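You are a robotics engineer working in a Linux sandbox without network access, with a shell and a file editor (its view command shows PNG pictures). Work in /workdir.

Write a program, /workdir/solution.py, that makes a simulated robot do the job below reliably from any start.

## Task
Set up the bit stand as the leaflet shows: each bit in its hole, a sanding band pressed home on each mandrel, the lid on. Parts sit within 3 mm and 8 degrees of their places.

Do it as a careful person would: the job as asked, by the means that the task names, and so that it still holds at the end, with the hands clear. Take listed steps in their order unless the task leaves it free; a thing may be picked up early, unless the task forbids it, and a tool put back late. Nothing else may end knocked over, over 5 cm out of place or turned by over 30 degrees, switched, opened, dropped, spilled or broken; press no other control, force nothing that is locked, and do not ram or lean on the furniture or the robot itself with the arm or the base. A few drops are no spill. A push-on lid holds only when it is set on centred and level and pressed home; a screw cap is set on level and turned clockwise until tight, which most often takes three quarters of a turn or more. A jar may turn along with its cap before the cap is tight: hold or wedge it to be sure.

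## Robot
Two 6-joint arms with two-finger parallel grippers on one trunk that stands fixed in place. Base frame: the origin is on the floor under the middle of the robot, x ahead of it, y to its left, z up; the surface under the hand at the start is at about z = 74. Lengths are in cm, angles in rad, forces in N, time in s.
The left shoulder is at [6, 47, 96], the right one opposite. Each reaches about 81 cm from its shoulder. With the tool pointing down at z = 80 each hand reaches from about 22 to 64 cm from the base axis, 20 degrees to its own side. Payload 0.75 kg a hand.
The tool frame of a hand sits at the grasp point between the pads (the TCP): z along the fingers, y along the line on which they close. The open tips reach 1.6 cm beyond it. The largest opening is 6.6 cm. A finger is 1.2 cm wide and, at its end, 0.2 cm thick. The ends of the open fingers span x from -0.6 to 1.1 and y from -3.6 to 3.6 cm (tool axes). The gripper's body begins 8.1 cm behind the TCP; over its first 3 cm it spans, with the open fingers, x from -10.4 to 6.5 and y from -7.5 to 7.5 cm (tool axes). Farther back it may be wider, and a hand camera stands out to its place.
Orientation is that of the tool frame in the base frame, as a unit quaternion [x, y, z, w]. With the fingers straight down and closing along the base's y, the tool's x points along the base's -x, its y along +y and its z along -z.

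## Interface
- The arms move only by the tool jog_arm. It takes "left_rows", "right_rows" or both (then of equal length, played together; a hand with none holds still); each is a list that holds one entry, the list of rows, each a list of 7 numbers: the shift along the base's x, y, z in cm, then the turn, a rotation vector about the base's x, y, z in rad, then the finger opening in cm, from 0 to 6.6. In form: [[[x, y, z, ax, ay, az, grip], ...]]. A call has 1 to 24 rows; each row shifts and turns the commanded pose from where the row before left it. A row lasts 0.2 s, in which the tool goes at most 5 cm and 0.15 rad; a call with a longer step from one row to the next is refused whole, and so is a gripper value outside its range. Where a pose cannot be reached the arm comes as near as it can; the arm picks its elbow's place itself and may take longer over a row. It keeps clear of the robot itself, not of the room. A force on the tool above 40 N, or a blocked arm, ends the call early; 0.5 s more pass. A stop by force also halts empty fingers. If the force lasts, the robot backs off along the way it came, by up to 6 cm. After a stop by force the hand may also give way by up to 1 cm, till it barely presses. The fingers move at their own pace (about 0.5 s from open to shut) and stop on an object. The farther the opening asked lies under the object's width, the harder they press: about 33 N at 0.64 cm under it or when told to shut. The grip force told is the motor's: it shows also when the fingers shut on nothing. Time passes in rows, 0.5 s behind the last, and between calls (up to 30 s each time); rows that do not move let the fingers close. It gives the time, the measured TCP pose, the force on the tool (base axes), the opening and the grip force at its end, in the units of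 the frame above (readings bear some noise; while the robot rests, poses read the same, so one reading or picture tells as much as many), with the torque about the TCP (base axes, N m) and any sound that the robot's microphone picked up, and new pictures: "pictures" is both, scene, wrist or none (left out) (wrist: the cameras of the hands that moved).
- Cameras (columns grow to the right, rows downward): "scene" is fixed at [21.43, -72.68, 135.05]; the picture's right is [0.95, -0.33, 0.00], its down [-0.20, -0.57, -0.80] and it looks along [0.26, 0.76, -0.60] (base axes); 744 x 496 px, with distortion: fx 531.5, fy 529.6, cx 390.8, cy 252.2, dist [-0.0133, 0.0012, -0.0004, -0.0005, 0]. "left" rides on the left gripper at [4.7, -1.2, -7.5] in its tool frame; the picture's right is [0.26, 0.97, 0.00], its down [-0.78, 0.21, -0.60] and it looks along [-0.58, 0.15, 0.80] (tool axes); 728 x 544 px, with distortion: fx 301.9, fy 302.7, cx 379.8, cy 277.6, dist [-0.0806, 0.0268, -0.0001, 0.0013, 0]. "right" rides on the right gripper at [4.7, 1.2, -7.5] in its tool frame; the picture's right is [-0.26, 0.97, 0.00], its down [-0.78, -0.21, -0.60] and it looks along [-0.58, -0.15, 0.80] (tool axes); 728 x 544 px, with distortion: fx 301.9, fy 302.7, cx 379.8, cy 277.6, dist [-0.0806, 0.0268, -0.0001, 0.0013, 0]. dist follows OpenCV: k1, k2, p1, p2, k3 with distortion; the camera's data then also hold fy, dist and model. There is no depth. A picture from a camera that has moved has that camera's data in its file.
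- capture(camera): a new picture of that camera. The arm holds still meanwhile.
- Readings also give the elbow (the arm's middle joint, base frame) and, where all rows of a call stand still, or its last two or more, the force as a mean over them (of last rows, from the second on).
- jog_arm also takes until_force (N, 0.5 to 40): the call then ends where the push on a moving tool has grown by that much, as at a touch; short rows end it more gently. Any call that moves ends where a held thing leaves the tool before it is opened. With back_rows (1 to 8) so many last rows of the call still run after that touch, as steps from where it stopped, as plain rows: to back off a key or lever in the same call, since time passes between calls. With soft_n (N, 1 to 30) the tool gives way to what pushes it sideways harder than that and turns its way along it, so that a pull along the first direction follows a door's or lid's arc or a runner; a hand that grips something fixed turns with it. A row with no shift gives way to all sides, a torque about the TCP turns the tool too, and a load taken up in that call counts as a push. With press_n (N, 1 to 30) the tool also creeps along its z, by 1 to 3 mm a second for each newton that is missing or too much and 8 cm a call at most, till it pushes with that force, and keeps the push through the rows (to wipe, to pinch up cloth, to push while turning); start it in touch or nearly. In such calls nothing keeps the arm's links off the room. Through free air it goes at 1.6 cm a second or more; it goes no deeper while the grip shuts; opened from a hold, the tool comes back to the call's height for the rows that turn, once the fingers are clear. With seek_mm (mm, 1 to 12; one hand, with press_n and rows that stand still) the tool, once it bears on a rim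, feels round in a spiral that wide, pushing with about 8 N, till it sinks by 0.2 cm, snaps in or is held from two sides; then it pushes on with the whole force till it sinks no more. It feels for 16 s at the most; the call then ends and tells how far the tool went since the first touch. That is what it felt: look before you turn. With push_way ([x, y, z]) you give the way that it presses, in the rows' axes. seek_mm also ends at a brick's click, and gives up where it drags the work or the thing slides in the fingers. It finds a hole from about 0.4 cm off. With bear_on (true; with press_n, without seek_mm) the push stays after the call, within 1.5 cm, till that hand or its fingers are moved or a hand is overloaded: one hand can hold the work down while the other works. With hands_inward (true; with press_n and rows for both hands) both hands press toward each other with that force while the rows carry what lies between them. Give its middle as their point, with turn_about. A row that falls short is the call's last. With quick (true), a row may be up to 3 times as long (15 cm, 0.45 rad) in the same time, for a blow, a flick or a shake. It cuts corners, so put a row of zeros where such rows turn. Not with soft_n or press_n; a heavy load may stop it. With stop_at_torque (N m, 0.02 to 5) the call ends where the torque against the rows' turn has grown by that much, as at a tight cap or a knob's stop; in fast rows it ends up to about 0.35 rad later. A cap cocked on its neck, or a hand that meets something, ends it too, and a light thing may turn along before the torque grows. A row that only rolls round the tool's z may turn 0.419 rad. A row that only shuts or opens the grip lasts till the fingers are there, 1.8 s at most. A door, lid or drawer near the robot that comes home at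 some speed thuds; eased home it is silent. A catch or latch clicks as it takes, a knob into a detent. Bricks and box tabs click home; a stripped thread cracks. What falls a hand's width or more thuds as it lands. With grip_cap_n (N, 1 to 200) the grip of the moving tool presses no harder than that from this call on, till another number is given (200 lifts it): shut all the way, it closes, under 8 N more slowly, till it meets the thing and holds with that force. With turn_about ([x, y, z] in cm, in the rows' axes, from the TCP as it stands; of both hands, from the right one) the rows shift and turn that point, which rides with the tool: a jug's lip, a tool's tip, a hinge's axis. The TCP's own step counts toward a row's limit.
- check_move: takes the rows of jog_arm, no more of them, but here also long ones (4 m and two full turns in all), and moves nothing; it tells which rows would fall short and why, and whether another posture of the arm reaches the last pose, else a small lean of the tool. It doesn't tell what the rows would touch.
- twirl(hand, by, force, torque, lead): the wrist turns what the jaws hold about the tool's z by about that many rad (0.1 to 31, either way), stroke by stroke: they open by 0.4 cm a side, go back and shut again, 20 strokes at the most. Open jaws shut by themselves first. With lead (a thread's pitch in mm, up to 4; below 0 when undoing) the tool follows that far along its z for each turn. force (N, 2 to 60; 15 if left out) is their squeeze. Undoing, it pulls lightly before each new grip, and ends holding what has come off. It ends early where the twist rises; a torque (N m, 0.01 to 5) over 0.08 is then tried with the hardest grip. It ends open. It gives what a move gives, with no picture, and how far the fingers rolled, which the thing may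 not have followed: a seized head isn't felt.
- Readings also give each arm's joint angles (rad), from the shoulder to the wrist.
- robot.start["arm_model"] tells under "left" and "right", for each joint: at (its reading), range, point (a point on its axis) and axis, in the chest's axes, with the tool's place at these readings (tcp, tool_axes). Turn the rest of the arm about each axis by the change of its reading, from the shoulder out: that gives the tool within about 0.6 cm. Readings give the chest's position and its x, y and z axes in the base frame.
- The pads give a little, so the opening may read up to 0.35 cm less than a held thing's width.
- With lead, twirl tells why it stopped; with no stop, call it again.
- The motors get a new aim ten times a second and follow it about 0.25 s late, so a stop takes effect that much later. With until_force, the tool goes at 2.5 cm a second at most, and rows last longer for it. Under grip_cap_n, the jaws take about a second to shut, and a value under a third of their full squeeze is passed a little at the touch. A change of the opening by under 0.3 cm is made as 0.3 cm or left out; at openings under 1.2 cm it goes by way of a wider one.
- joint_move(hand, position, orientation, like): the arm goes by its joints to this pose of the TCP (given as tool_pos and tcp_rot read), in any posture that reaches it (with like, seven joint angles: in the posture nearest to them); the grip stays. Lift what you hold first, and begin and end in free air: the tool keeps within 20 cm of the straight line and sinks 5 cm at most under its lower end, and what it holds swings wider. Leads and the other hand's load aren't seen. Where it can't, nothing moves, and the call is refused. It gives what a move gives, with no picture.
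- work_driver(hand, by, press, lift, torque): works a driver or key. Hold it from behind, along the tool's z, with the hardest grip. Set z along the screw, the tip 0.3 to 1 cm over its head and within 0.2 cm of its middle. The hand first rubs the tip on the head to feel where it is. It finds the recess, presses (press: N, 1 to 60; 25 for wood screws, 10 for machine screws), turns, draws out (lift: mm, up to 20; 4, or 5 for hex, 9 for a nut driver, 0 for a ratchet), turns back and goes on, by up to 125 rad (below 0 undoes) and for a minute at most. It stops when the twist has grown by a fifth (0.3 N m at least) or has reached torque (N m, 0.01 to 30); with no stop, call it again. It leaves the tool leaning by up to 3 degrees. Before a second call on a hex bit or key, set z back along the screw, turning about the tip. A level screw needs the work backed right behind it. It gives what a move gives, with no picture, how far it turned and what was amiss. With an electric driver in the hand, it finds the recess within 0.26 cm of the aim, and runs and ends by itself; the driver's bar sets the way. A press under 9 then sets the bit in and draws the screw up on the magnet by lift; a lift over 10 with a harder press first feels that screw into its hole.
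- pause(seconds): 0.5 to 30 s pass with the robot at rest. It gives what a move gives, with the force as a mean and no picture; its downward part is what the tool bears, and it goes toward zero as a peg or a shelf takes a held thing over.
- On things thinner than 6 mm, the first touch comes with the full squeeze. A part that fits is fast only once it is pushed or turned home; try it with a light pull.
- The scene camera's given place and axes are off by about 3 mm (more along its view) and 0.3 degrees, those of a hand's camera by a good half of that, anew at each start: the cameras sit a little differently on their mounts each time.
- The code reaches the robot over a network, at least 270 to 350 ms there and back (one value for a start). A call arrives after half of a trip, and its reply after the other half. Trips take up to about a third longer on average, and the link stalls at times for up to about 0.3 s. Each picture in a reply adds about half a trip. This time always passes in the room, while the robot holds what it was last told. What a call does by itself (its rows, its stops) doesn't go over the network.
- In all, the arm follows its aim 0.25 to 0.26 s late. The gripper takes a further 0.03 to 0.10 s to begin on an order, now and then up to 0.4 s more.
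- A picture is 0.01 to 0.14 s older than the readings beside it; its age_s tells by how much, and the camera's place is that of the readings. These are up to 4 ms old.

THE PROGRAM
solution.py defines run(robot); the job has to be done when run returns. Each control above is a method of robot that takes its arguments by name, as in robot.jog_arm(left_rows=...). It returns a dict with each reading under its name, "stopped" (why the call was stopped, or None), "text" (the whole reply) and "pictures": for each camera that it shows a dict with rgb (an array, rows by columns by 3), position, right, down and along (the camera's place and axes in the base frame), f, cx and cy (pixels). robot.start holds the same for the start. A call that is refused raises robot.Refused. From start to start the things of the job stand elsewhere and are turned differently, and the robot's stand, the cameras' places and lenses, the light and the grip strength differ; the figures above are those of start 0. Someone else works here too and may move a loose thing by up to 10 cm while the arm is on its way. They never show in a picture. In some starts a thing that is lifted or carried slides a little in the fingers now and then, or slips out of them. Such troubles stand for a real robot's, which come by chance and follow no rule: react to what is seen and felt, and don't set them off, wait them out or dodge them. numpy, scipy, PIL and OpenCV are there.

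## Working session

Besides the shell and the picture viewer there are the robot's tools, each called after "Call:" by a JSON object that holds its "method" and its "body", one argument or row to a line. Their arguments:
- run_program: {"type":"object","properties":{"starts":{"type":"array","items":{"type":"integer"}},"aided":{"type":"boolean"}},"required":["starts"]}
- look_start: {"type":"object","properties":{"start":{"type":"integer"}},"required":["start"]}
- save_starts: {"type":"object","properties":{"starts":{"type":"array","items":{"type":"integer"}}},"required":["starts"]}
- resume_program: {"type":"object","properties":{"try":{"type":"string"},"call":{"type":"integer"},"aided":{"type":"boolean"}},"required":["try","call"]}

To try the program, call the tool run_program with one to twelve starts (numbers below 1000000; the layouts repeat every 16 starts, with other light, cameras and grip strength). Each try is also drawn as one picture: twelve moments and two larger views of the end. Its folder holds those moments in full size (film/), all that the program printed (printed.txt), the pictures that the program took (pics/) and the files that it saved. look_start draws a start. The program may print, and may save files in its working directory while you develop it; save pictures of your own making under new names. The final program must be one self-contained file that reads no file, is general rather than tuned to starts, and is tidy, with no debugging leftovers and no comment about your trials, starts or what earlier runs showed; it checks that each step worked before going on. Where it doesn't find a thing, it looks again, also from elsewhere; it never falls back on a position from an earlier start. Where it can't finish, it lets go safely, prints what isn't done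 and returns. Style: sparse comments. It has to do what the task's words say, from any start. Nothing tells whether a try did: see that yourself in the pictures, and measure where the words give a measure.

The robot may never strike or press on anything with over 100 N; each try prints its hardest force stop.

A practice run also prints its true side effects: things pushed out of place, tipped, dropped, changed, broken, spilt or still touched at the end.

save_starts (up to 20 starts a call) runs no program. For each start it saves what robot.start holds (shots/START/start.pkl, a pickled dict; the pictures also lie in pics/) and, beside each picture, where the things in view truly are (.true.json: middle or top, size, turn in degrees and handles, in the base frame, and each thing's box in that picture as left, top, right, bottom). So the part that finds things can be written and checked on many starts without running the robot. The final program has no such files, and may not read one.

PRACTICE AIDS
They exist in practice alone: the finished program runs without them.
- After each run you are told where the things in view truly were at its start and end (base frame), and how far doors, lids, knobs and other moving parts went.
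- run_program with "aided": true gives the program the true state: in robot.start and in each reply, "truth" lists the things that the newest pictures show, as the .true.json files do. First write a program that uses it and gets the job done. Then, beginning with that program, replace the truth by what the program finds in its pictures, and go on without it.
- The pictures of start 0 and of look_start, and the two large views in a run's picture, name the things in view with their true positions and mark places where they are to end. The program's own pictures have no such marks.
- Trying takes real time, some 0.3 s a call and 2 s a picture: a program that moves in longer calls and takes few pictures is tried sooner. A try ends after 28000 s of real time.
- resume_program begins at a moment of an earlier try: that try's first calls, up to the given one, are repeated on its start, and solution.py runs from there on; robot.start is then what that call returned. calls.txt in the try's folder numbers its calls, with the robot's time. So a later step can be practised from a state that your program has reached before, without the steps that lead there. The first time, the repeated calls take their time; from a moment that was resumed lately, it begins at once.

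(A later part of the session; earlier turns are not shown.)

View /workdir/v/a.png

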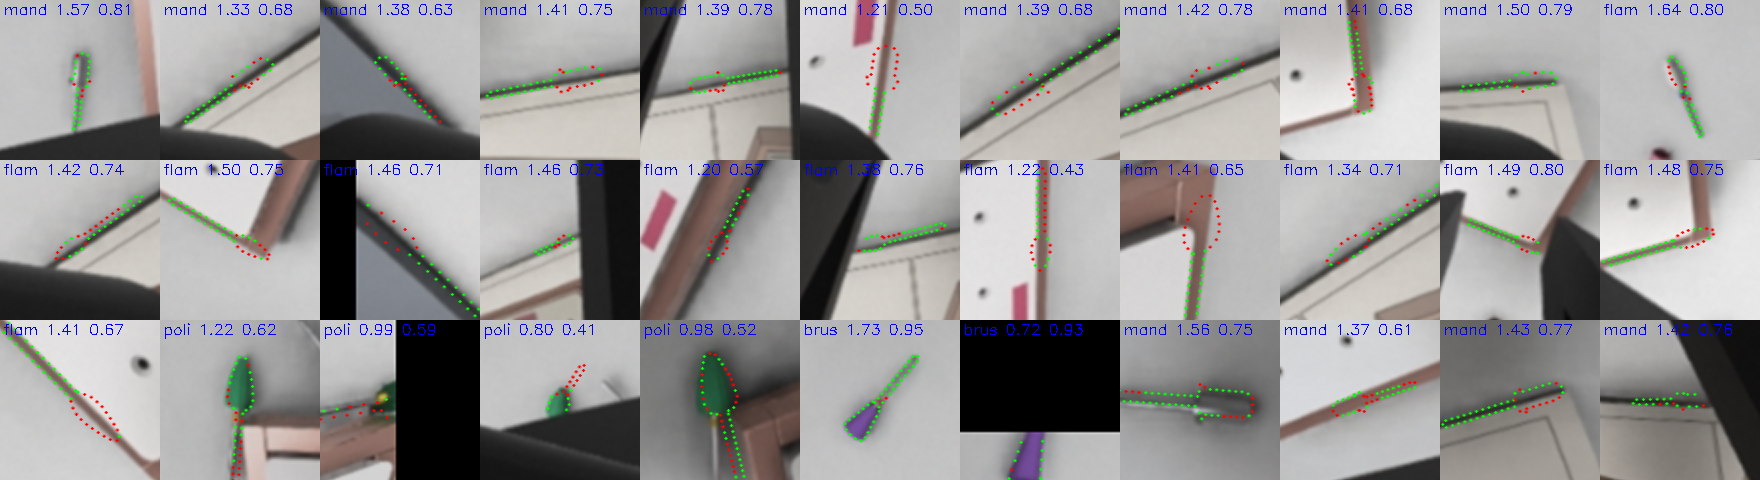

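```bash
cd /workdir && wc -l src/*.py && cat src/a_*.py src/b_*.py
```

```text
   89 src/a_geometry.py
  135 src/b_shapes.py
  164 src/c_view.py
  240 src/d_arm.py
  189 src/e_world.py
  179 src/f_find.py
  351 src/g_scene.py
  430 src/h_handling.py
  181 src/i_job.py
 1958 total
"""Sets up the bit stand: mandrels, sanding bands, the other bits, then the lid."""
import contextlib
import copy
import functools
import itertools

import cv2
import numpy as np
from scipy.optimize import linear_sum_assignment
from scipy.spatial import ConvexHull, cKDTree
from scipy.spatial.transform import Rotation

TABLE = 74.0
UP = np.array([0.0, 0.0, 1.0])


# ---------------------------------------------------------------- geometry

def norm(v):
    return np.linalg.norm(v, axis=-1)


def unit(v):
    return v / np.maximum(norm(v), 1e-12)[..., None]


def turn(v):
    return cv2.Rodrigues(np.asarray(v, float))[0]


def rotvec(R):
    return Rotation.from_matrix(R).as_rotvec()


def rz(a):
    c, s = np.cos(a), np.sin(a)
    return np.array([[c, -s, 0], [s, c, 0], [0, 0, 1.0]])


def ry(a):
    c, s = np.cos(a), np.sin(a)
    return np.array([[c, 0, s], [0, 1.0, 0], [-s, 0, c]])


def wrap(a, period=2 * np.pi):
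    return (a + period / 2) % period - period / 2


def bearing(v):
    return np.arctan2(v[1], v[0])


def swing(a, b):
    """The smallest rotation that takes direction a to direction b."""
    axis = np.cross(unit(a), unit(b))
    if norm(axis) < 1e-9:
        return np.eye(3) if a @ b > 0 else np.diag([1.0, -1, -1])
    return turn(unit(axis) * np.arctan2(norm(axis), unit(a) @ unit(b)))


def stance(azimuth, tilt, over=False):
    """Tool pointing down, leant toward an azimuth, with its camera under the fingers or over them."""
    R = rz(azimuth) @ ry(np.pi - tilt)
    return R @ rz(np.pi) if over else R


def crosses(eye, points, planes):
    """Whether the lines of sight to points pass through a convex solid."""
    a, b = planes[:, :3] @ eye + planes[:, 3], points @ planes[:, :3].T + planes[:, 3]
    share = a / (a - b + 1e-12)
    return np.where(a > 0, np.where(b > 0, 2, share), 0).max(1) < np.where((a <= 0) & (b > 0), share, 1).min(1)


def ring(r, z, at=(0, 0), n=16):
    a = np.arange(n) * 2 * np.pi / n
    return np.c_[at[0] + r * np.cos(a), at[1] + r * np.sin(a), np.full(n, z)]


def slab(a, b, heights, corner=0.01, at=(0, 0)):
    t = np.linspace(0, np.pi / 2, 5)
    rim = np.vstack([np.c_[sx * (a - corner + corner * np.cos(t)), sy * (b - corner + corner * np.sin(t))]
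                     for sx in (1, -1) for sy in (1, -1)]) + at
    return np.vstack([np.c_[rim, np.full(len(rim), z)] for z in heights])


def lathe(*profile):
    return np.vstack([ring(r, z) for z, r in profile])


# ---------------------------------------------------------------- shapes of things

class Shape:
    """Convex pieces as (vertices, layer, colour of inside minus outside). Higher layers hide lower ones."""

    def __init__(self, pieces):
        self.pieces = pieces
        self.V = np.vstack([p[0] for p in pieces])
        self.first = np.cumsum([0] + [len(p[0]) for p in pieces])
        self.sharp = np.ones(len(self.V))


def hue(*rgb):
    return np.r_[unit(np.array(rgb, float)), 0]


ANY = np.array([0, 0, 0, 1.0])
BRIGHT, DARK, COPPER, LABEL = hue(1, 1, 1), hue(-1, -1, -1), hue(1, -0.4, -0.6), hue(0.1, -1, -0.5)

RIM, SEAT, DECK = 1.81, 1.9, 2.6
FOAM = 2.4
TRAY = 0.8
LID_TOP, KNOB_TOP = 4.2, 5.8
BAND_LENGTH, BAND_RADIUS = 1.26, 0.41
LENGTH = {'mandrel': 4.0, 'flame': 4.2, 'carbide': 4.1, 'polisher': 4.3, 'brush': 4.22, 'band': BAND_LENGTH, 'lid': KNOB_TOP}
FLANGE = 2.74
SHANK = 0.1175
BACK_ROW = [(x, 1.7) for x in (-5.1, -1.7, 1.7, 5.1)]
FRONT_ROW = [(x, -1.7) for x in (-5.1, -1.7, 1.7, 5.1)]
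SLOTS = [(x, y) for y in (2, -2) for x in (-5.4, -1.8, 1.8, 5.4)]
PEGS = [(x, -5.8) for x in (-5.4, -1.8, 1.8, 5.4)]

# The leaflet's plan, left to right as seen from the label.
BAND_ORDER = ['brown', 'yellow', 'pink', 'blue']
BIT_ORDER = ['flame', 'carbide', 'polisher', 'brush']

# Logarithms of red and of blue over green.
TINTS = {'brown': (0.29, -0.15), 'yellow': (0.14, -0.89), 'pink': (0.34, 0.11), 'blue': (-0.32, 0.29),
         'lid': (0.2, -0.06), 'label': (0.54, 0.18), 'carbide': (0.21, -0.84), 'polisher': (-0.68, -0.3),
         'brush': (0.33, 0.56), 'flame': (0.013, -0.024), 'mandrel': (-0.003, 0.006)}

HEADS = {
    'mandrel': [lathe((2.66, 0.41), (FLANGE, 0.41)), lathe((FLANGE, 0.305), (3.78, 0.305), (4.0, 0.228))],
    'flame': [lathe((2.72, 0.13), (2.99, 0.29), (3.3, 0.325), (3.72, 0.25), (4.06, 0.15), (4.2, 0.03))],
    'carbide': [lathe((2.8, 0.35), (4.02, 0.35), (4.1, 0.28))],
    'polisher': [lathe((2.7, 0.35), (2.96, 0.47), (3.53, 0.41), (4.04, 0.25), (4.3, 0.13))],
    'brush': [lathe((2.7, 0.22), (4.22, 0.49))],
}

# How a bit lies: the height of its axis at the foot, and its slope.
REST = {'mandrel': (0.67, -0.097), 'flame': (0.12, 0.06), 'carbide': (0.35, 0), 'polisher': (0.78, -0.105), 'brush': (0.12, 0.088)}


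def bit_shape(kind, sunk):
    return Shape([(lathe((sunk, SHANK), (2.75, SHANK)), 0, 3 * ANY)] + [(V, 0, 2 * ANY) for V in HEADS[kind]])


def band_shape(colour):
    rgb = np.exp(np.insert(TINTS[colour], 1, 0))
    return Shape([(lathe((0, BAND_RADIUS), (BAND_LENGTH, BAND_RADIUS)), 0, 1.5 * hue(*rgb - rgb.mean()) + 0.5 * ANY)])


def bore(at, eye):
    """The dark of a countersunk hole as it shows from the eye, drawn on the deck."""
    P = ring(0.136, DECK - 0.135, at, 12)
    P += (eye - P) * 0.135 / max(eye[2] - P[0, 2], 0.5)
    d = P[:, :2] - at
    P[:, :2] = at + d * np.minimum(1, 0.275 / norm(d))[:, None]
    return P


def base_shape(eye):
    pieces = [(slab(8, 4.6, (0, RIM)), 0, 3 * COPPER + 0.3 * ANY),
              (np.vstack([slab(7.15, 3.75, (RIM, DECK - 0.03), 0.4), slab(7.12, 3.72, [DECK], 0.4)]), 1, 0.3 * ANY - 3 * COPPER),
              (slab(7.135, 3.735, [DECK - 0.015], 0.4), 2, 1.5 * BRIGHT),
              (slab(1.495, 0.29, [DECK + 0.02], at=(0, -3.1)), 3, 3 * LABEL)]
    shape = Shape(pieces + [(bore(h, eye), 3, 1.5 * DARK) for h in BACK_ROW + FRONT_ROW])
    for start in shape.first[:2]:
        shape.sharp[start:start + 20] = 0.05  # shadows blur the lower edges
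    return shape


def board_shape():
    return Shape([(slab(9, 5.5, (0, 0.79), 1.0), 0, DARK), (slab(7.2, 3.395, (0.79, FOAM)), 1, DARK),
                  (slab(7.2, 3.395, [FOAM]), 2, ANY)] + [(ring(0.255, FOAM, s, 12), 3, DARK) for s in SLOTS])


def tray_shape():
    pegs = [(lathe((TRAY, 0.28), (1.2, 0.28)) + [*at, 0], 1, DARK) for at in PEGS]
    return Shape([(slab(9.5, 8.5, (0, TRAY), 1.0), 0, DARK)] + pegs)


def lid_shape():
    neck, head = lathe((LID_TOP, 0.7), (4.8, 0.7)), lathe((4.8, 0.9), (KNOB_TOP - 0.1, 0.9), (KNOB_TOP, 0.81))
    hood = np.vstack([slab(7.54, 4.14, (0, LID_TOP - 0.17), 0.3), slab(7.38, 3.98, [LID_TOP - 0.01], 0.14)])
    return Shape([(hood, 0, 3 * DARK), (neck, 1, 3 * COPPER), (head, 1, 3 * COPPER)])


def finger_pieces(opening):
    wedge = np.array([[0.85, 0, 1.58], [-0.14, 0, 1.53], [0.85, 0.18, 1.58], [-0.14, 0.18, 1.53],
                      [-2.73, 0.72, -5.57], [-2.73, 2.9, -5.57], [2.05, 0.7, -4.57], [2.05, 2.91, -4.57]])
    boss = np.vstack([ring(1.28, y, (1.45, -5.04))[:, [0, 2, 1]] for y in (0.81, 2.65)])
    block = np.array(list(itertools.product((-2.3, 2.7), (0.8, 2.6), (-5.6, -7.0))))
    return [((V + [0, opening / 2, 0]) * [1, side, 1], 0, DARK) for side in (-1, 1) for V in (wedge, boss, block)]


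def box(x, y, z):
    return np.array(list(itertools.product(x, y, z)), float)


BODY = [box((-2.8, 2.8), (-7.5, 7.5), (-11, -7.2)), box((2, 6.5), (-3, 3), (-11, -7)),
        box((-10.4, -2), (-2.8, 2.8), (-14, -8.1)), box((-3.5, 3.5), (-4, 4), (-24, -11))]


def hand_shape(opening):
    return Shape(finger_pieces(opening) + [(V, 0, DARK) for V in BODY])


@functools.lru_cache(None)
def hand_cloud(opening):
    """Points over the hand, and the room that each of them should keep."""
    points = []
    for V, _, _ in finger_pieces(opening)[::3]:
        for t in (0, 0.06, 0.14, 0.24, 0.36, 0.5, 0.66, 0.83, 1):
            a, b, c, d = V[:4] * (1 - t) + V[[6, 4, 7, 5]] * t
            points += [a, b, c, d, (c + d) / 2]
    points += [p for V, _, _ in finger_pieces(opening)[1::3] for p in V[::4]]
    for V in BODY:
        low, high = V.min(0), V.max(0)
        grid = box(*[np.linspace(a, b, int((b - a) / 2.2) + 2) for a, b in zip(low, high)])
        points += list(grid[((grid == low) | (grid == high)).any(1)])
    points = np.array(points)
    return points, np.clip(0.1 * (1.5 - points[:, 2]), 0, 0.7)
```

```bash
cd /workdir && cat src/c_*.py src/d_*.py
```

```text
# ---------------------------------------------------------------- pictures

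class View:
    def __init__(self, pic, R, o, gain=1.0):
        self.rgb = cv2.GaussianBlur(pic['rgb'].astype(np.float32) * np.float32(gain), (0, 0), 0.6)
        self.f = np.array([pic['f'], pic.get('fy', pic['f'])])
        self.c = np.array([pic['cx'], pic['cy']])
        self.dist = np.array(pic.get('dist', np.zeros(5)), float)
        self.R, self.o = R, o
        self.hidden, self.solids = np.zeros(self.rgb.shape[:2], np.uint8), []

    def tints(self):
        logs = np.log(self.rgb + 10)
        return logs[..., ::2] - logs[..., 1:2]

    def pix(self, X):
        C = (X - self.o) @ self.R
        n = C[..., :2] / np.maximum(C[..., 2:], 0.5)
        x, y = n[..., 0], n[..., 1]
        k1, k2, p1, p2, k3 = self.dist
        r = np.minimum(x * x + y * y, 3.0)
        return np.stack([x * k + 2 * p1 * x * y + p2 * (r + 2 * x * x), y * k + p1 * (r + 2 * y * y) + 2 * p2 * x * y], -1) * self.f + self.c

    def rays(self, uv):
        n = (np.asarray(uv, float).reshape(-1, 1, 2) - self.c) / self.f
        n = cv2.undistortPointsIter(n, np.eye(3), self.dist, None, None, (3, 20, 1e-9)).reshape(-1, 2)
        return unit(np.c_[n, np.ones(len(n))]) @ self.R.T

    def on_plane(self, uv, z):
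        d = self.rays(uv)
        return self.o + d * ((z - self.o[2]) / np.minimum(d[:, 2], -1e-3))[:, None]

    def sample(self, uv, image=None):
        image = self.rgb if image is None else image
        m = np.ascontiguousarray(uv.reshape(-1, 2).T, np.float32)
        pad = -m.shape[1] % 256
        m = np.pad(m, ((0, 0), (0, pad))).reshape(2, -1, 256)
        out = cv2.remap(image, m[0], m[1], cv2.INTER_LINEAR, borderMode=cv2.BORDER_REPLICATE)
        return out.reshape(-1, *image.shape[2:])[:uv.size // 2].reshape(*uv.shape[:-1], *image.shape[2:])

    def sees(self, uv):
        h, w = self.hidden.shape
        u, v = np.clip(np.rint(uv), -1, 9999).astype(int).T
        inside = (u > 2) & (u < w - 3) & (v > 2) & (v < h - 3)
        return inside & (self.hidden[v.clip(0, h - 1), u.clip(0, w - 1)] == 0)

    def cover(self, shape, V, grow=2, mask=None):
        mask = np.zeros_like(self.hidden) if mask is None else mask
        uv = np.clip(self.pix(V), -3000, 3000)
        for a, b in zip(shape.first, shape.first[1:]):
            hull = cv2.convexHull(np.rint(uv[a:b]).astype(np.int32))
            cv2.fillConvexPoly(mask, hull, 1)
            if grow:
                cv2.polylines(mask, [hull], True, 1, 2 * grow)
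        return mask

    def masked(self, things):
        view = copy.copy(self)
        view.hidden = self.hidden.copy()
        for thing in things:
            self.cover(*thing.model(self.o), mask=view.hidden)
        return view

    def outline(self, shape, V, step=3.0):
        """Visible outline samples: two vertex indices, the share between them, pixel, outward normal, colour weights."""
        rays = unit(V - self.o)
        axis = unit(rays.mean(0))
        for _ in range(20):
            if (rays @ axis).min() < 0.1:
                axis = unit(axis + 0.15 * rays[(rays @ axis).argmin()])
        frame = swing(UP, axis)
        flat = lambda X: (X - self.o) @ frame[:, :2] * 300 / np.maximum((X - self.o) @ frame[:, 2:], 0.01)
        uv, hulls = flat(V), []
        for (_, layer, w), a, b in zip(shape.pieces, shape.first, shape.first[1:]):
            i = a + cv2.convexHull(uv[a:b].astype(np.float32), returnPoints=False).ravel()
            j = np.roll(i, -1)
            keep = norm(uv[j] - uv[i]) > 1e-3
            if keep.sum() > 2:
                hulls.append((i[keep], j[keep], unit(uv[j] - uv[i])[keep, ::-1] * [1, -1], layer, w))
        out = []
        for k, (i, j, outward, layer, w) in enumerate(hulls):
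            ends = np.r_[0, np.cumsum(350 * norm(rays[j] - rays[i]))]
            count = max(6, int(ends[-1] / step))
            s = (np.arange(count) + 0.5) * ends[-1] / count
            e = np.searchsorted(ends, s) - 1
            t = ((s - ends[e]) / np.diff(ends)[e])[:, None]
            X = V[i[e]] * (1 - t) + V[j[e]] * t
            p = self.pix(X)
            n = unit(self.pix(X + 0.01 * unit(V[j[e]] - V[i[e]])) - p + 1e-12)[:, ::-1] * [1, -1]
            ok = self.sees(p) & (unit(X - self.o) @ self.R[:, 2] > 0.45)
            for planes in self.solids:
                ok &= ~crosses(self.o, X, planes)
            beside = flat(X) + outward[e]
            for m, (i2, _, outward2, layer2, _) in enumerate(hulls):
                if m != k and layer2 >= layer:
                    ok &= (beside @ outward2.T - (uv[i2] * outward2).sum(1)).max(1) > 0
            out.append((i[e][ok], j[e][ok], t[ok], p[ok], n[ok], np.tile(w, (ok.sum(), 1))))
        if not out:
            return [np.zeros(0, int)] * 2 + [np.zeros((0, k)) for k in (1, 2, 2, 4)]
        return [np.concatenate(c) for c in zip(*out)]

    def contrast(self, p, n, w):
        """Step in colour across an edge, and that step as a share of the brightness there."""
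        a, b = self.sample(p - 0.8 * n), self.sample(p + 0.8 * n)
        d = a - b
        g = (d * w[..., :3]).sum(-1) + norm(d) * w[..., 3]
        return g, g / ((a + b).mean(-1) / 2 + 40)

    def edges(self, p, n, w, reach):
        s = np.arange(-reach - 0.5, reach + 0.6, 0.5)
        g, rel = self.contrast(p[:, None] + s[:, None] * n[:, None], n[:, None], w[:, None])
        peak = (g[:, 1:-1] >= g[:, :-2]) & (g[:, 1:-1] > g[:, 2:])
        merit = peak * np.sqrt(np.clip(rel[:, 1:-1], 0, 0.5)) * np.exp(-0.5 * (s[1:-1] / reach) ** 2)
        k = merit.argmax(1) + 1
        r = np.arange(len(p))
        a, b, c = g[r, k - 1], g[r, k], g[r, k + 1]
        shift = s[k] + 0.25 * np.clip((a - c) / np.minimum(a - 2 * b + c, -1e-6), -1, 1)
        return shift, (merit.max(1) > 0) * np.clip((rel[r, k] - 0.03) / 0.1, 0, 1)

    def match(self, shape, V, reach, step=1.5):
        """Best shift of a shape's outline in the picture, with its score from 0 to 1."""
        _, _, _, p, n, w = self.outline(shape, V, 4.0)
        if len(p) < 6:
            return np.zeros(2), 0.0
        k = slice(None, None, len(p) // 150 + 1)
        s = np.arange(-int(reach / step), int(reach / step) + 1) * step
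        grid = np.stack(np.meshgrid(s, s), -1).reshape(-1, 2)
        score = np.clip(self.contrast(p[k] + grid[:, None], n[k], w[k])[1] / 0.2, 0, 1).mean(1)
        best = (score * (1 - 0.15 * (grid ** 2).sum(1) / max(reach, 1) ** 2)).argmax()
        return grid[best], score[best]


def fit(views, shape, place, sigma, x=None, reaches=(4, 3, 2, 1.5), step=3.0):
    """Fits parameters x (prior 0 +- sigma) so that the vertices place(x) lie on edges in the views."""
    sigma = np.asarray(sigma, float)
    x = np.zeros(len(sigma)) if x is None else np.array(x, float)
    for reach in reaches:
        V = place(x)
        steps = [place(x + d) for d in np.diag(sigma * 1e-3)]
        J, shift, weight, total = [], [], [], 0
        for view in views:
            i, j, t, p, n, w = view.outline(shape, V, step)
            if len(i):
                J.append(np.array([((view.pix(W[i] * (1 - t) + W[j] * t) - p) * n).sum(1) * 1e3 for W in steps]).T)
                s, c = view.edges(p, n, w, reach)
                sharp = np.minimum(shape.sharp[i], shape.sharp[j]) if reach < 6 else np.ones(len(i))
                shift.append(s)
                weight.append(c * sharp)
                total += sharp.sum()
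        if not J:
            return x, 0.0, np.diag(sigma ** 2), 0
        J, shift, weight = np.vstack(J), np.concatenate(shift), np.concatenate(weight)
        d = np.zeros(len(x))
        for scale in np.maximum(reach / np.array([1, 2, 3, 4, 4]), 1.0):
            w = weight / (1 + ((shift - J @ d) / scale) ** 2) ** 2
            H = (J.T * w) @ J + np.eye(len(x))
            d = np.linalg.solve(H, J.T @ (w * shift) - x / sigma)
        x = x + d * sigma
    hit = weight * (np.abs(shift - J @ d) < 0.8)
    return x, hit.sum() / total, np.linalg.inv(H) * np.outer(sigma, sigma), hit.sum()


# ---------------------------------------------------------------- arms

class Trouble(Exception):
    pass


class Blocked(Trouble):
    pass


UPPER_ARM, FOREARM, HAND = np.array([5.955, 0, 30.0]), 30.0, 19.972
LOW = np.array([-3.0, -1.7, 0.1, -2.9, 0.12, -2.97])
HIGH = np.array([3.0, 1.19, 2.65, 2.9, 2.12, 2.97])
PLAY = np.array([0.0024, 0.012, 0.0065, 0.003, 0.004, 0.003])
STIFFNESS = 23000.0
TIP = np.array([0.35, 0, 1.55])
WIDE = 6.6


class Arm:
    """One arm. Poses are true ones: the readings with the joints' offsets added."""

    def __init__(self, link, side):
        self.link, self.side = link, side
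        self.sign = -1 if side == 'left' else 1
        self.shoulder = np.array([6, -47 * self.sign, 0]) + np.round(link.reply['chest position'], 1)
        self.offsets = np.zeros(6)
        self.bias = np.zeros(3)
        self.aim_p, self.aim_R = self.read('tool_pos'), stance(0, 0)
        self.grip = WIDE
        self.held = None
        self.free = 0.0
        self.slack = np.zeros(6)
        picture = link.reply['pictures'][side]
        R = Rotation.from_quat(self.read('tcp_rot')).as_matrix()
        self.cam_R = Rotation.from_matrix(R.T @ np.array([picture[k] for k in ('right', 'down', 'along')]).T).as_matrix()
        self.cam_p = (picture['position'] - self.read('tool_pos')) @ R
        self.seat_camera(picture)

    def read(self, name):
        return np.array(self.link.reply[f'{self.side}_{name}'], float)

    def width(self):
        return float(self.read('grip_width'))

    def joints(self):
        return np.delete(self.read('joint angles'), 2)

    def forward(self, q):
        """Tool position and axes, and a point and an axis for each joint."""
        R1 = rz(self.sign * q[0])
        elbow = self.shoulder + R1 @ ry(q[1]) @ UPPER_ARM
        R3 = R1 @ ry(q[1] + q[2])
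        wrist = elbow + FOREARM * R3[:, 2]
        R4 = R3 @ rz(self.sign * q[3])
        R = R4 @ ry(q[4]) @ rz(self.sign * q[5])
        points = np.array([self.shoulder, self.shoulder, elbow, wrist, wrist, wrist])
        axes = np.array([self.sign * UP, R1[:, 1], R1[:, 1], self.sign * R3[:, 2], R4[:, 1], self.sign * R[:, 2]])
        return wrist + HAND * R[:, 2], R, points, axes

    def inverse(self, p, R):
        d = p - HAND * R[:, 2] - self.shoulder
        upper, crook = norm(UPPER_ARM), np.arctan2(UPPER_ARM[0], UPPER_ARM[2])
        bend = np.arccos(np.clip((d @ d - upper ** 2 - FOREARM ** 2) / (2 * upper * FOREARM), -1, 1))
        lean = np.arctan2(norm(d[:2]), d[2]) - np.arctan2(FOREARM * np.sin(bend), upper + FOREARM * np.cos(bend)) - crook
        M = (rz(bearing(d)) @ ry(lean + bend + crook)).T @ R
        return np.array([self.sign * bearing(d), lean, bend + crook, self.sign * np.arctan2(M[1, 2], M[0, 2]),
                         np.arccos(np.clip(M[2, 2], -1, 1)), self.sign * np.arctan2(M[2, 1], -M[2, 0])])

    def ease(self, p, R):
        """How comfortably a pose is reached: 1 is easy, below 0 is out of reach."""
        q = self.inverse(p, R) - self.offsets
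        return min(1.0, (q[2] - 0.55) / 0.4, (q[4] - 0.2) / 0.25, (np.minimum(q - LOW, HIGH - q) / 0.15).min())

    def heading(self, point):
        return bearing(point - self.shoulder)

    def pose(self):
        q = self.joints()
        p, R = self.forward(q + self.offsets)[:2]
        return p + self.read('tool_pos') - self.forward(q)[0] + self.bias, R

    def point(self, local):
        p, R = self.pose()
        return p + R @ local

    def command(self, p, R):
        """The joint command under which the tool comes down to rest at a true pose."""
        lever = norm((p - 10 * R[:, 2] - self.shoulder)[:2])
        return self.inverse(p, R) - self.offsets - [0, 0.00066 * lever - 0.038, -0.007, 0, 0.022, 0]

    def send(self, rows, **options):
        """Plays rows, and tells why they were stopped if they were."""
        for k in range(0, len(rows), 24):
            part = [[float(v) for v in row] for row in rows[k:k + 24]]
            lag = self.lag()
            stopped = self.link.jog(**{f'{self.side}_rows': [part]}, **options)
            if stopped:
                self.aim_p = self.read('tool_pos')
                self.aim_R = Rotation.from_quat(self.read('tcp_rot')).as_matrix()
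                self.slack = np.zeros(6)
                return stopped
            for row in part:
                self.aim_p, self.aim_R = self.aim_p + row[:3], turn(row[3:6]) @ self.aim_R
            self.slack = np.clip(self.slack + self.lag() - lag, -PLAY, PLAY)
        return None

    def lag(self):
        return self.inverse(self.aim_p, self.aim_R) - self.joints()

    def rows_through(self, poses):
        rows, p0, R0 = [], self.aim_p, self.aim_R
        for p, R in poses:
            step = np.round(np.r_[p - p0, rotvec(R @ R0.T)], 9)
            n = int(max(norm(step[:3]) / 4.5, norm(step[3:]) / 0.14)) + 1
            rows += [[*step / n, self.grip]] * n
            p0, R0 = p, R
        return rows

    def rows_along(self, *moves, step=0.5):
        rows = []
        for move in moves:
            n = int(norm(move) / step) + 1
            rows += [[*np.asarray(move) / n, 0, 0, 0, self.grip]] * n
        return rows

    def shift(self, *moves, step=0.5, **options):
        return self.send(self.rows_along(*moves, step=step), **options)

    def lift(self, height, step=0.5):
        """Rises straight, taking up the joints' play first."""
        goal = self.point(TIP) + height * UP
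        q, shoulder = self.inverse(self.aim_p, self.aim_R), self.joints()[1]
        q += 1.7 * PLAY * np.clip((self.inverse(self.aim_p + UP, self.aim_R) - q) / 0.004, -1, 1)
        for _ in range(9):
            if self.send(self.rows_through([self.forward(q)[:2]])) or self.joints()[1] < shoulder - 0.0012:
                break
            q[1] -= 0.004
        for _ in range(int(height / step) + 8):
            miss = goal - self.point(TIP)
            rise = min(miss[2], step if height - miss[2] < 1.3 else 1.5)
            if miss[2] < 0.25 or self.shift(np.r_[np.clip(0.6 * miss[:2], -0.3, 0.3), rise]):
                break

    def swivel(self, S, about, shift=0.0):
        """Turns the tool by S about one of its points, and shifts it."""
        return self.send(self.rows_through([(self.aim_p + shift + (np.eye(3) - S) @ self.aim_R @ about, S @ self.aim_R)]))

    def sink(self, local, goal, force=5.0, step=0.15, patience=0, steer=None):
        """Steps a point of the tool straight down to a goal. Tells whether it got there before the push grew by force.
        With patience, it feels about for that many steps under that push. steer gives the turn that is still wanted."""
        across = self.sign * rz(self.heading(goal))[:, 1] * norm((goal - self.shoulder)[:2])
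        felt = 0
        for _ in range(60 + patience):
            miss = goal + min(0.008 * felt, 0.08) * rz(0.5 * felt)[:, 0] - self.point(local)
            if miss[2] > -0.04:
                return True
            move = np.r_[np.clip(0.5 * miss[:2], -0.25, 0.25), max(-step if miss[2] > -1.6 else -0.3, miss[2] - 0.05)]
            way = np.clip(miss @ unit(across) / 0.06, -1, 1)
            move += way * across * max(0.8 * PLAY[0] - np.sign(way) * self.slack[0], 0)
            if self.push() > force:
                felt += 1
                move[2] = 0.1 * (self.push() > force + 3)
            twist = rotvec(steer()) + min(0.001 * felt, 0.012) * np.sin(0.8 * felt) * UP if steer else np.zeros(3)
            S = turn(np.clip(0.5 * twist, -0.01, 0.01) * (norm(twist) > 0.005))
            if felt > patience or self.swivel(S, local, move):
                break
        return False

    def press(self, local, force):
        """Bears straight down with a point of the tool, up to a force. Ends early when something snaps home."""
        start, way = self.point(local), [(self.aim_p, self.aim_R)]
        _, _, points, axes = self.forward(self.joints())
        strain = -np.cross(axes, start - points)[:, 2] / STIFFNESS
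        for _ in range(int(force)):
            miss = start - self.point(local)
            if self.link.snapped or self.push() > force or miss[2] > 1:
                break
            p, R = self.forward(self.inverse(self.aim_p, self.aim_R) + 1.6 * strain)[:2]
            way.append((p + np.clip(0.6 * miss, -0.25, 0.25) * [1, 1, 0], R))
            if self.send(self.rows_through(way[-1:] * 2)):
                return
        for pose in way[::-3] + way[:1]:
            if self.push() < 3 or self.send(self.rows_through([pose])):
                break

    def rise(self, height):
        """Lifts the tool and lets it down a little, so that it is ready to sink again."""
        self.lift(height + 0.7)
        self.shift(-1.6 * UP)
        self.tare()

    def tare(self):
        self.free = self.read('contact_force')[2]

    def push(self):
        return self.read('contact_force')[2] - self.free

    def set_grip(self, opening, **options):
        self.grip = opening
        self.send([[0, 0, 0, 0, 0, 0, opening]] * 3, **options)
        return self.width()

    def camera(self, p, R):
        return R @ self.cam_R, p + R @ self.cam_p

    def seat_camera(self, picture):
        """Finds the camera's seat on its mount from the outline of the fingers."""
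        view = View(picture, self.cam_R, self.cam_p)
        height, width = view.hidden.shape
        view.hidden[int(0.8 * height):] = view.hidden[:, :width // 5] = view.hidden[:, -width // 6:] = 1
        wedges = Shape(finger_pieces(self.width())[::3])
        x, score, _, _ = fit([view], wedges, lambda x: (wedges.V - view.o - x[:3]) @ turn(x[3:]) + view.o,
                             [0.2] * 3 + [0.003] * 3, reaches=(20, 14, 9, 5, 3, 2, 2))
        if score > 0.8:
            self.cam_p, self.cam_R = self.cam_p + x[:3], turn(x[3:]) @ self.cam_R
        self.lens = View(picture, self.cam_R, self.cam_p)
        pixels = self.lens.rgb[:height // 3:4, ::4].reshape(-1, 3)
        self.gain = 190 / np.median(pixels[pixels.sum(1) > np.percentile(pixels.sum(1), 40)], axis=0)


class Link:
    """The robot, with its newest readings."""

    def __init__(self, robot):
        self.robot, self.reply, self.snapped = robot, robot.start, False

    def jog(self, **arguments):
        try:
            self.reply = self.robot.jog_arm(**arguments)
        except self.robot.Refused as reason:
            raise Trouble(f'a move was refused: {reason}')
        self.snapped |= any(sound in str(self.reply.get('heard')) for sound in ('snap', 'click'))
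        return self.reply['stopped']

    def pictures(self, arms):
        self.jog(pictures='wrist', **{f'{arm.side}_rows': [[[0, 0, 0, 0, 0, 0, arm.grip]]] for arm in arms})
        return [self.reply['pictures'][arm.side] for arm in arms]
```

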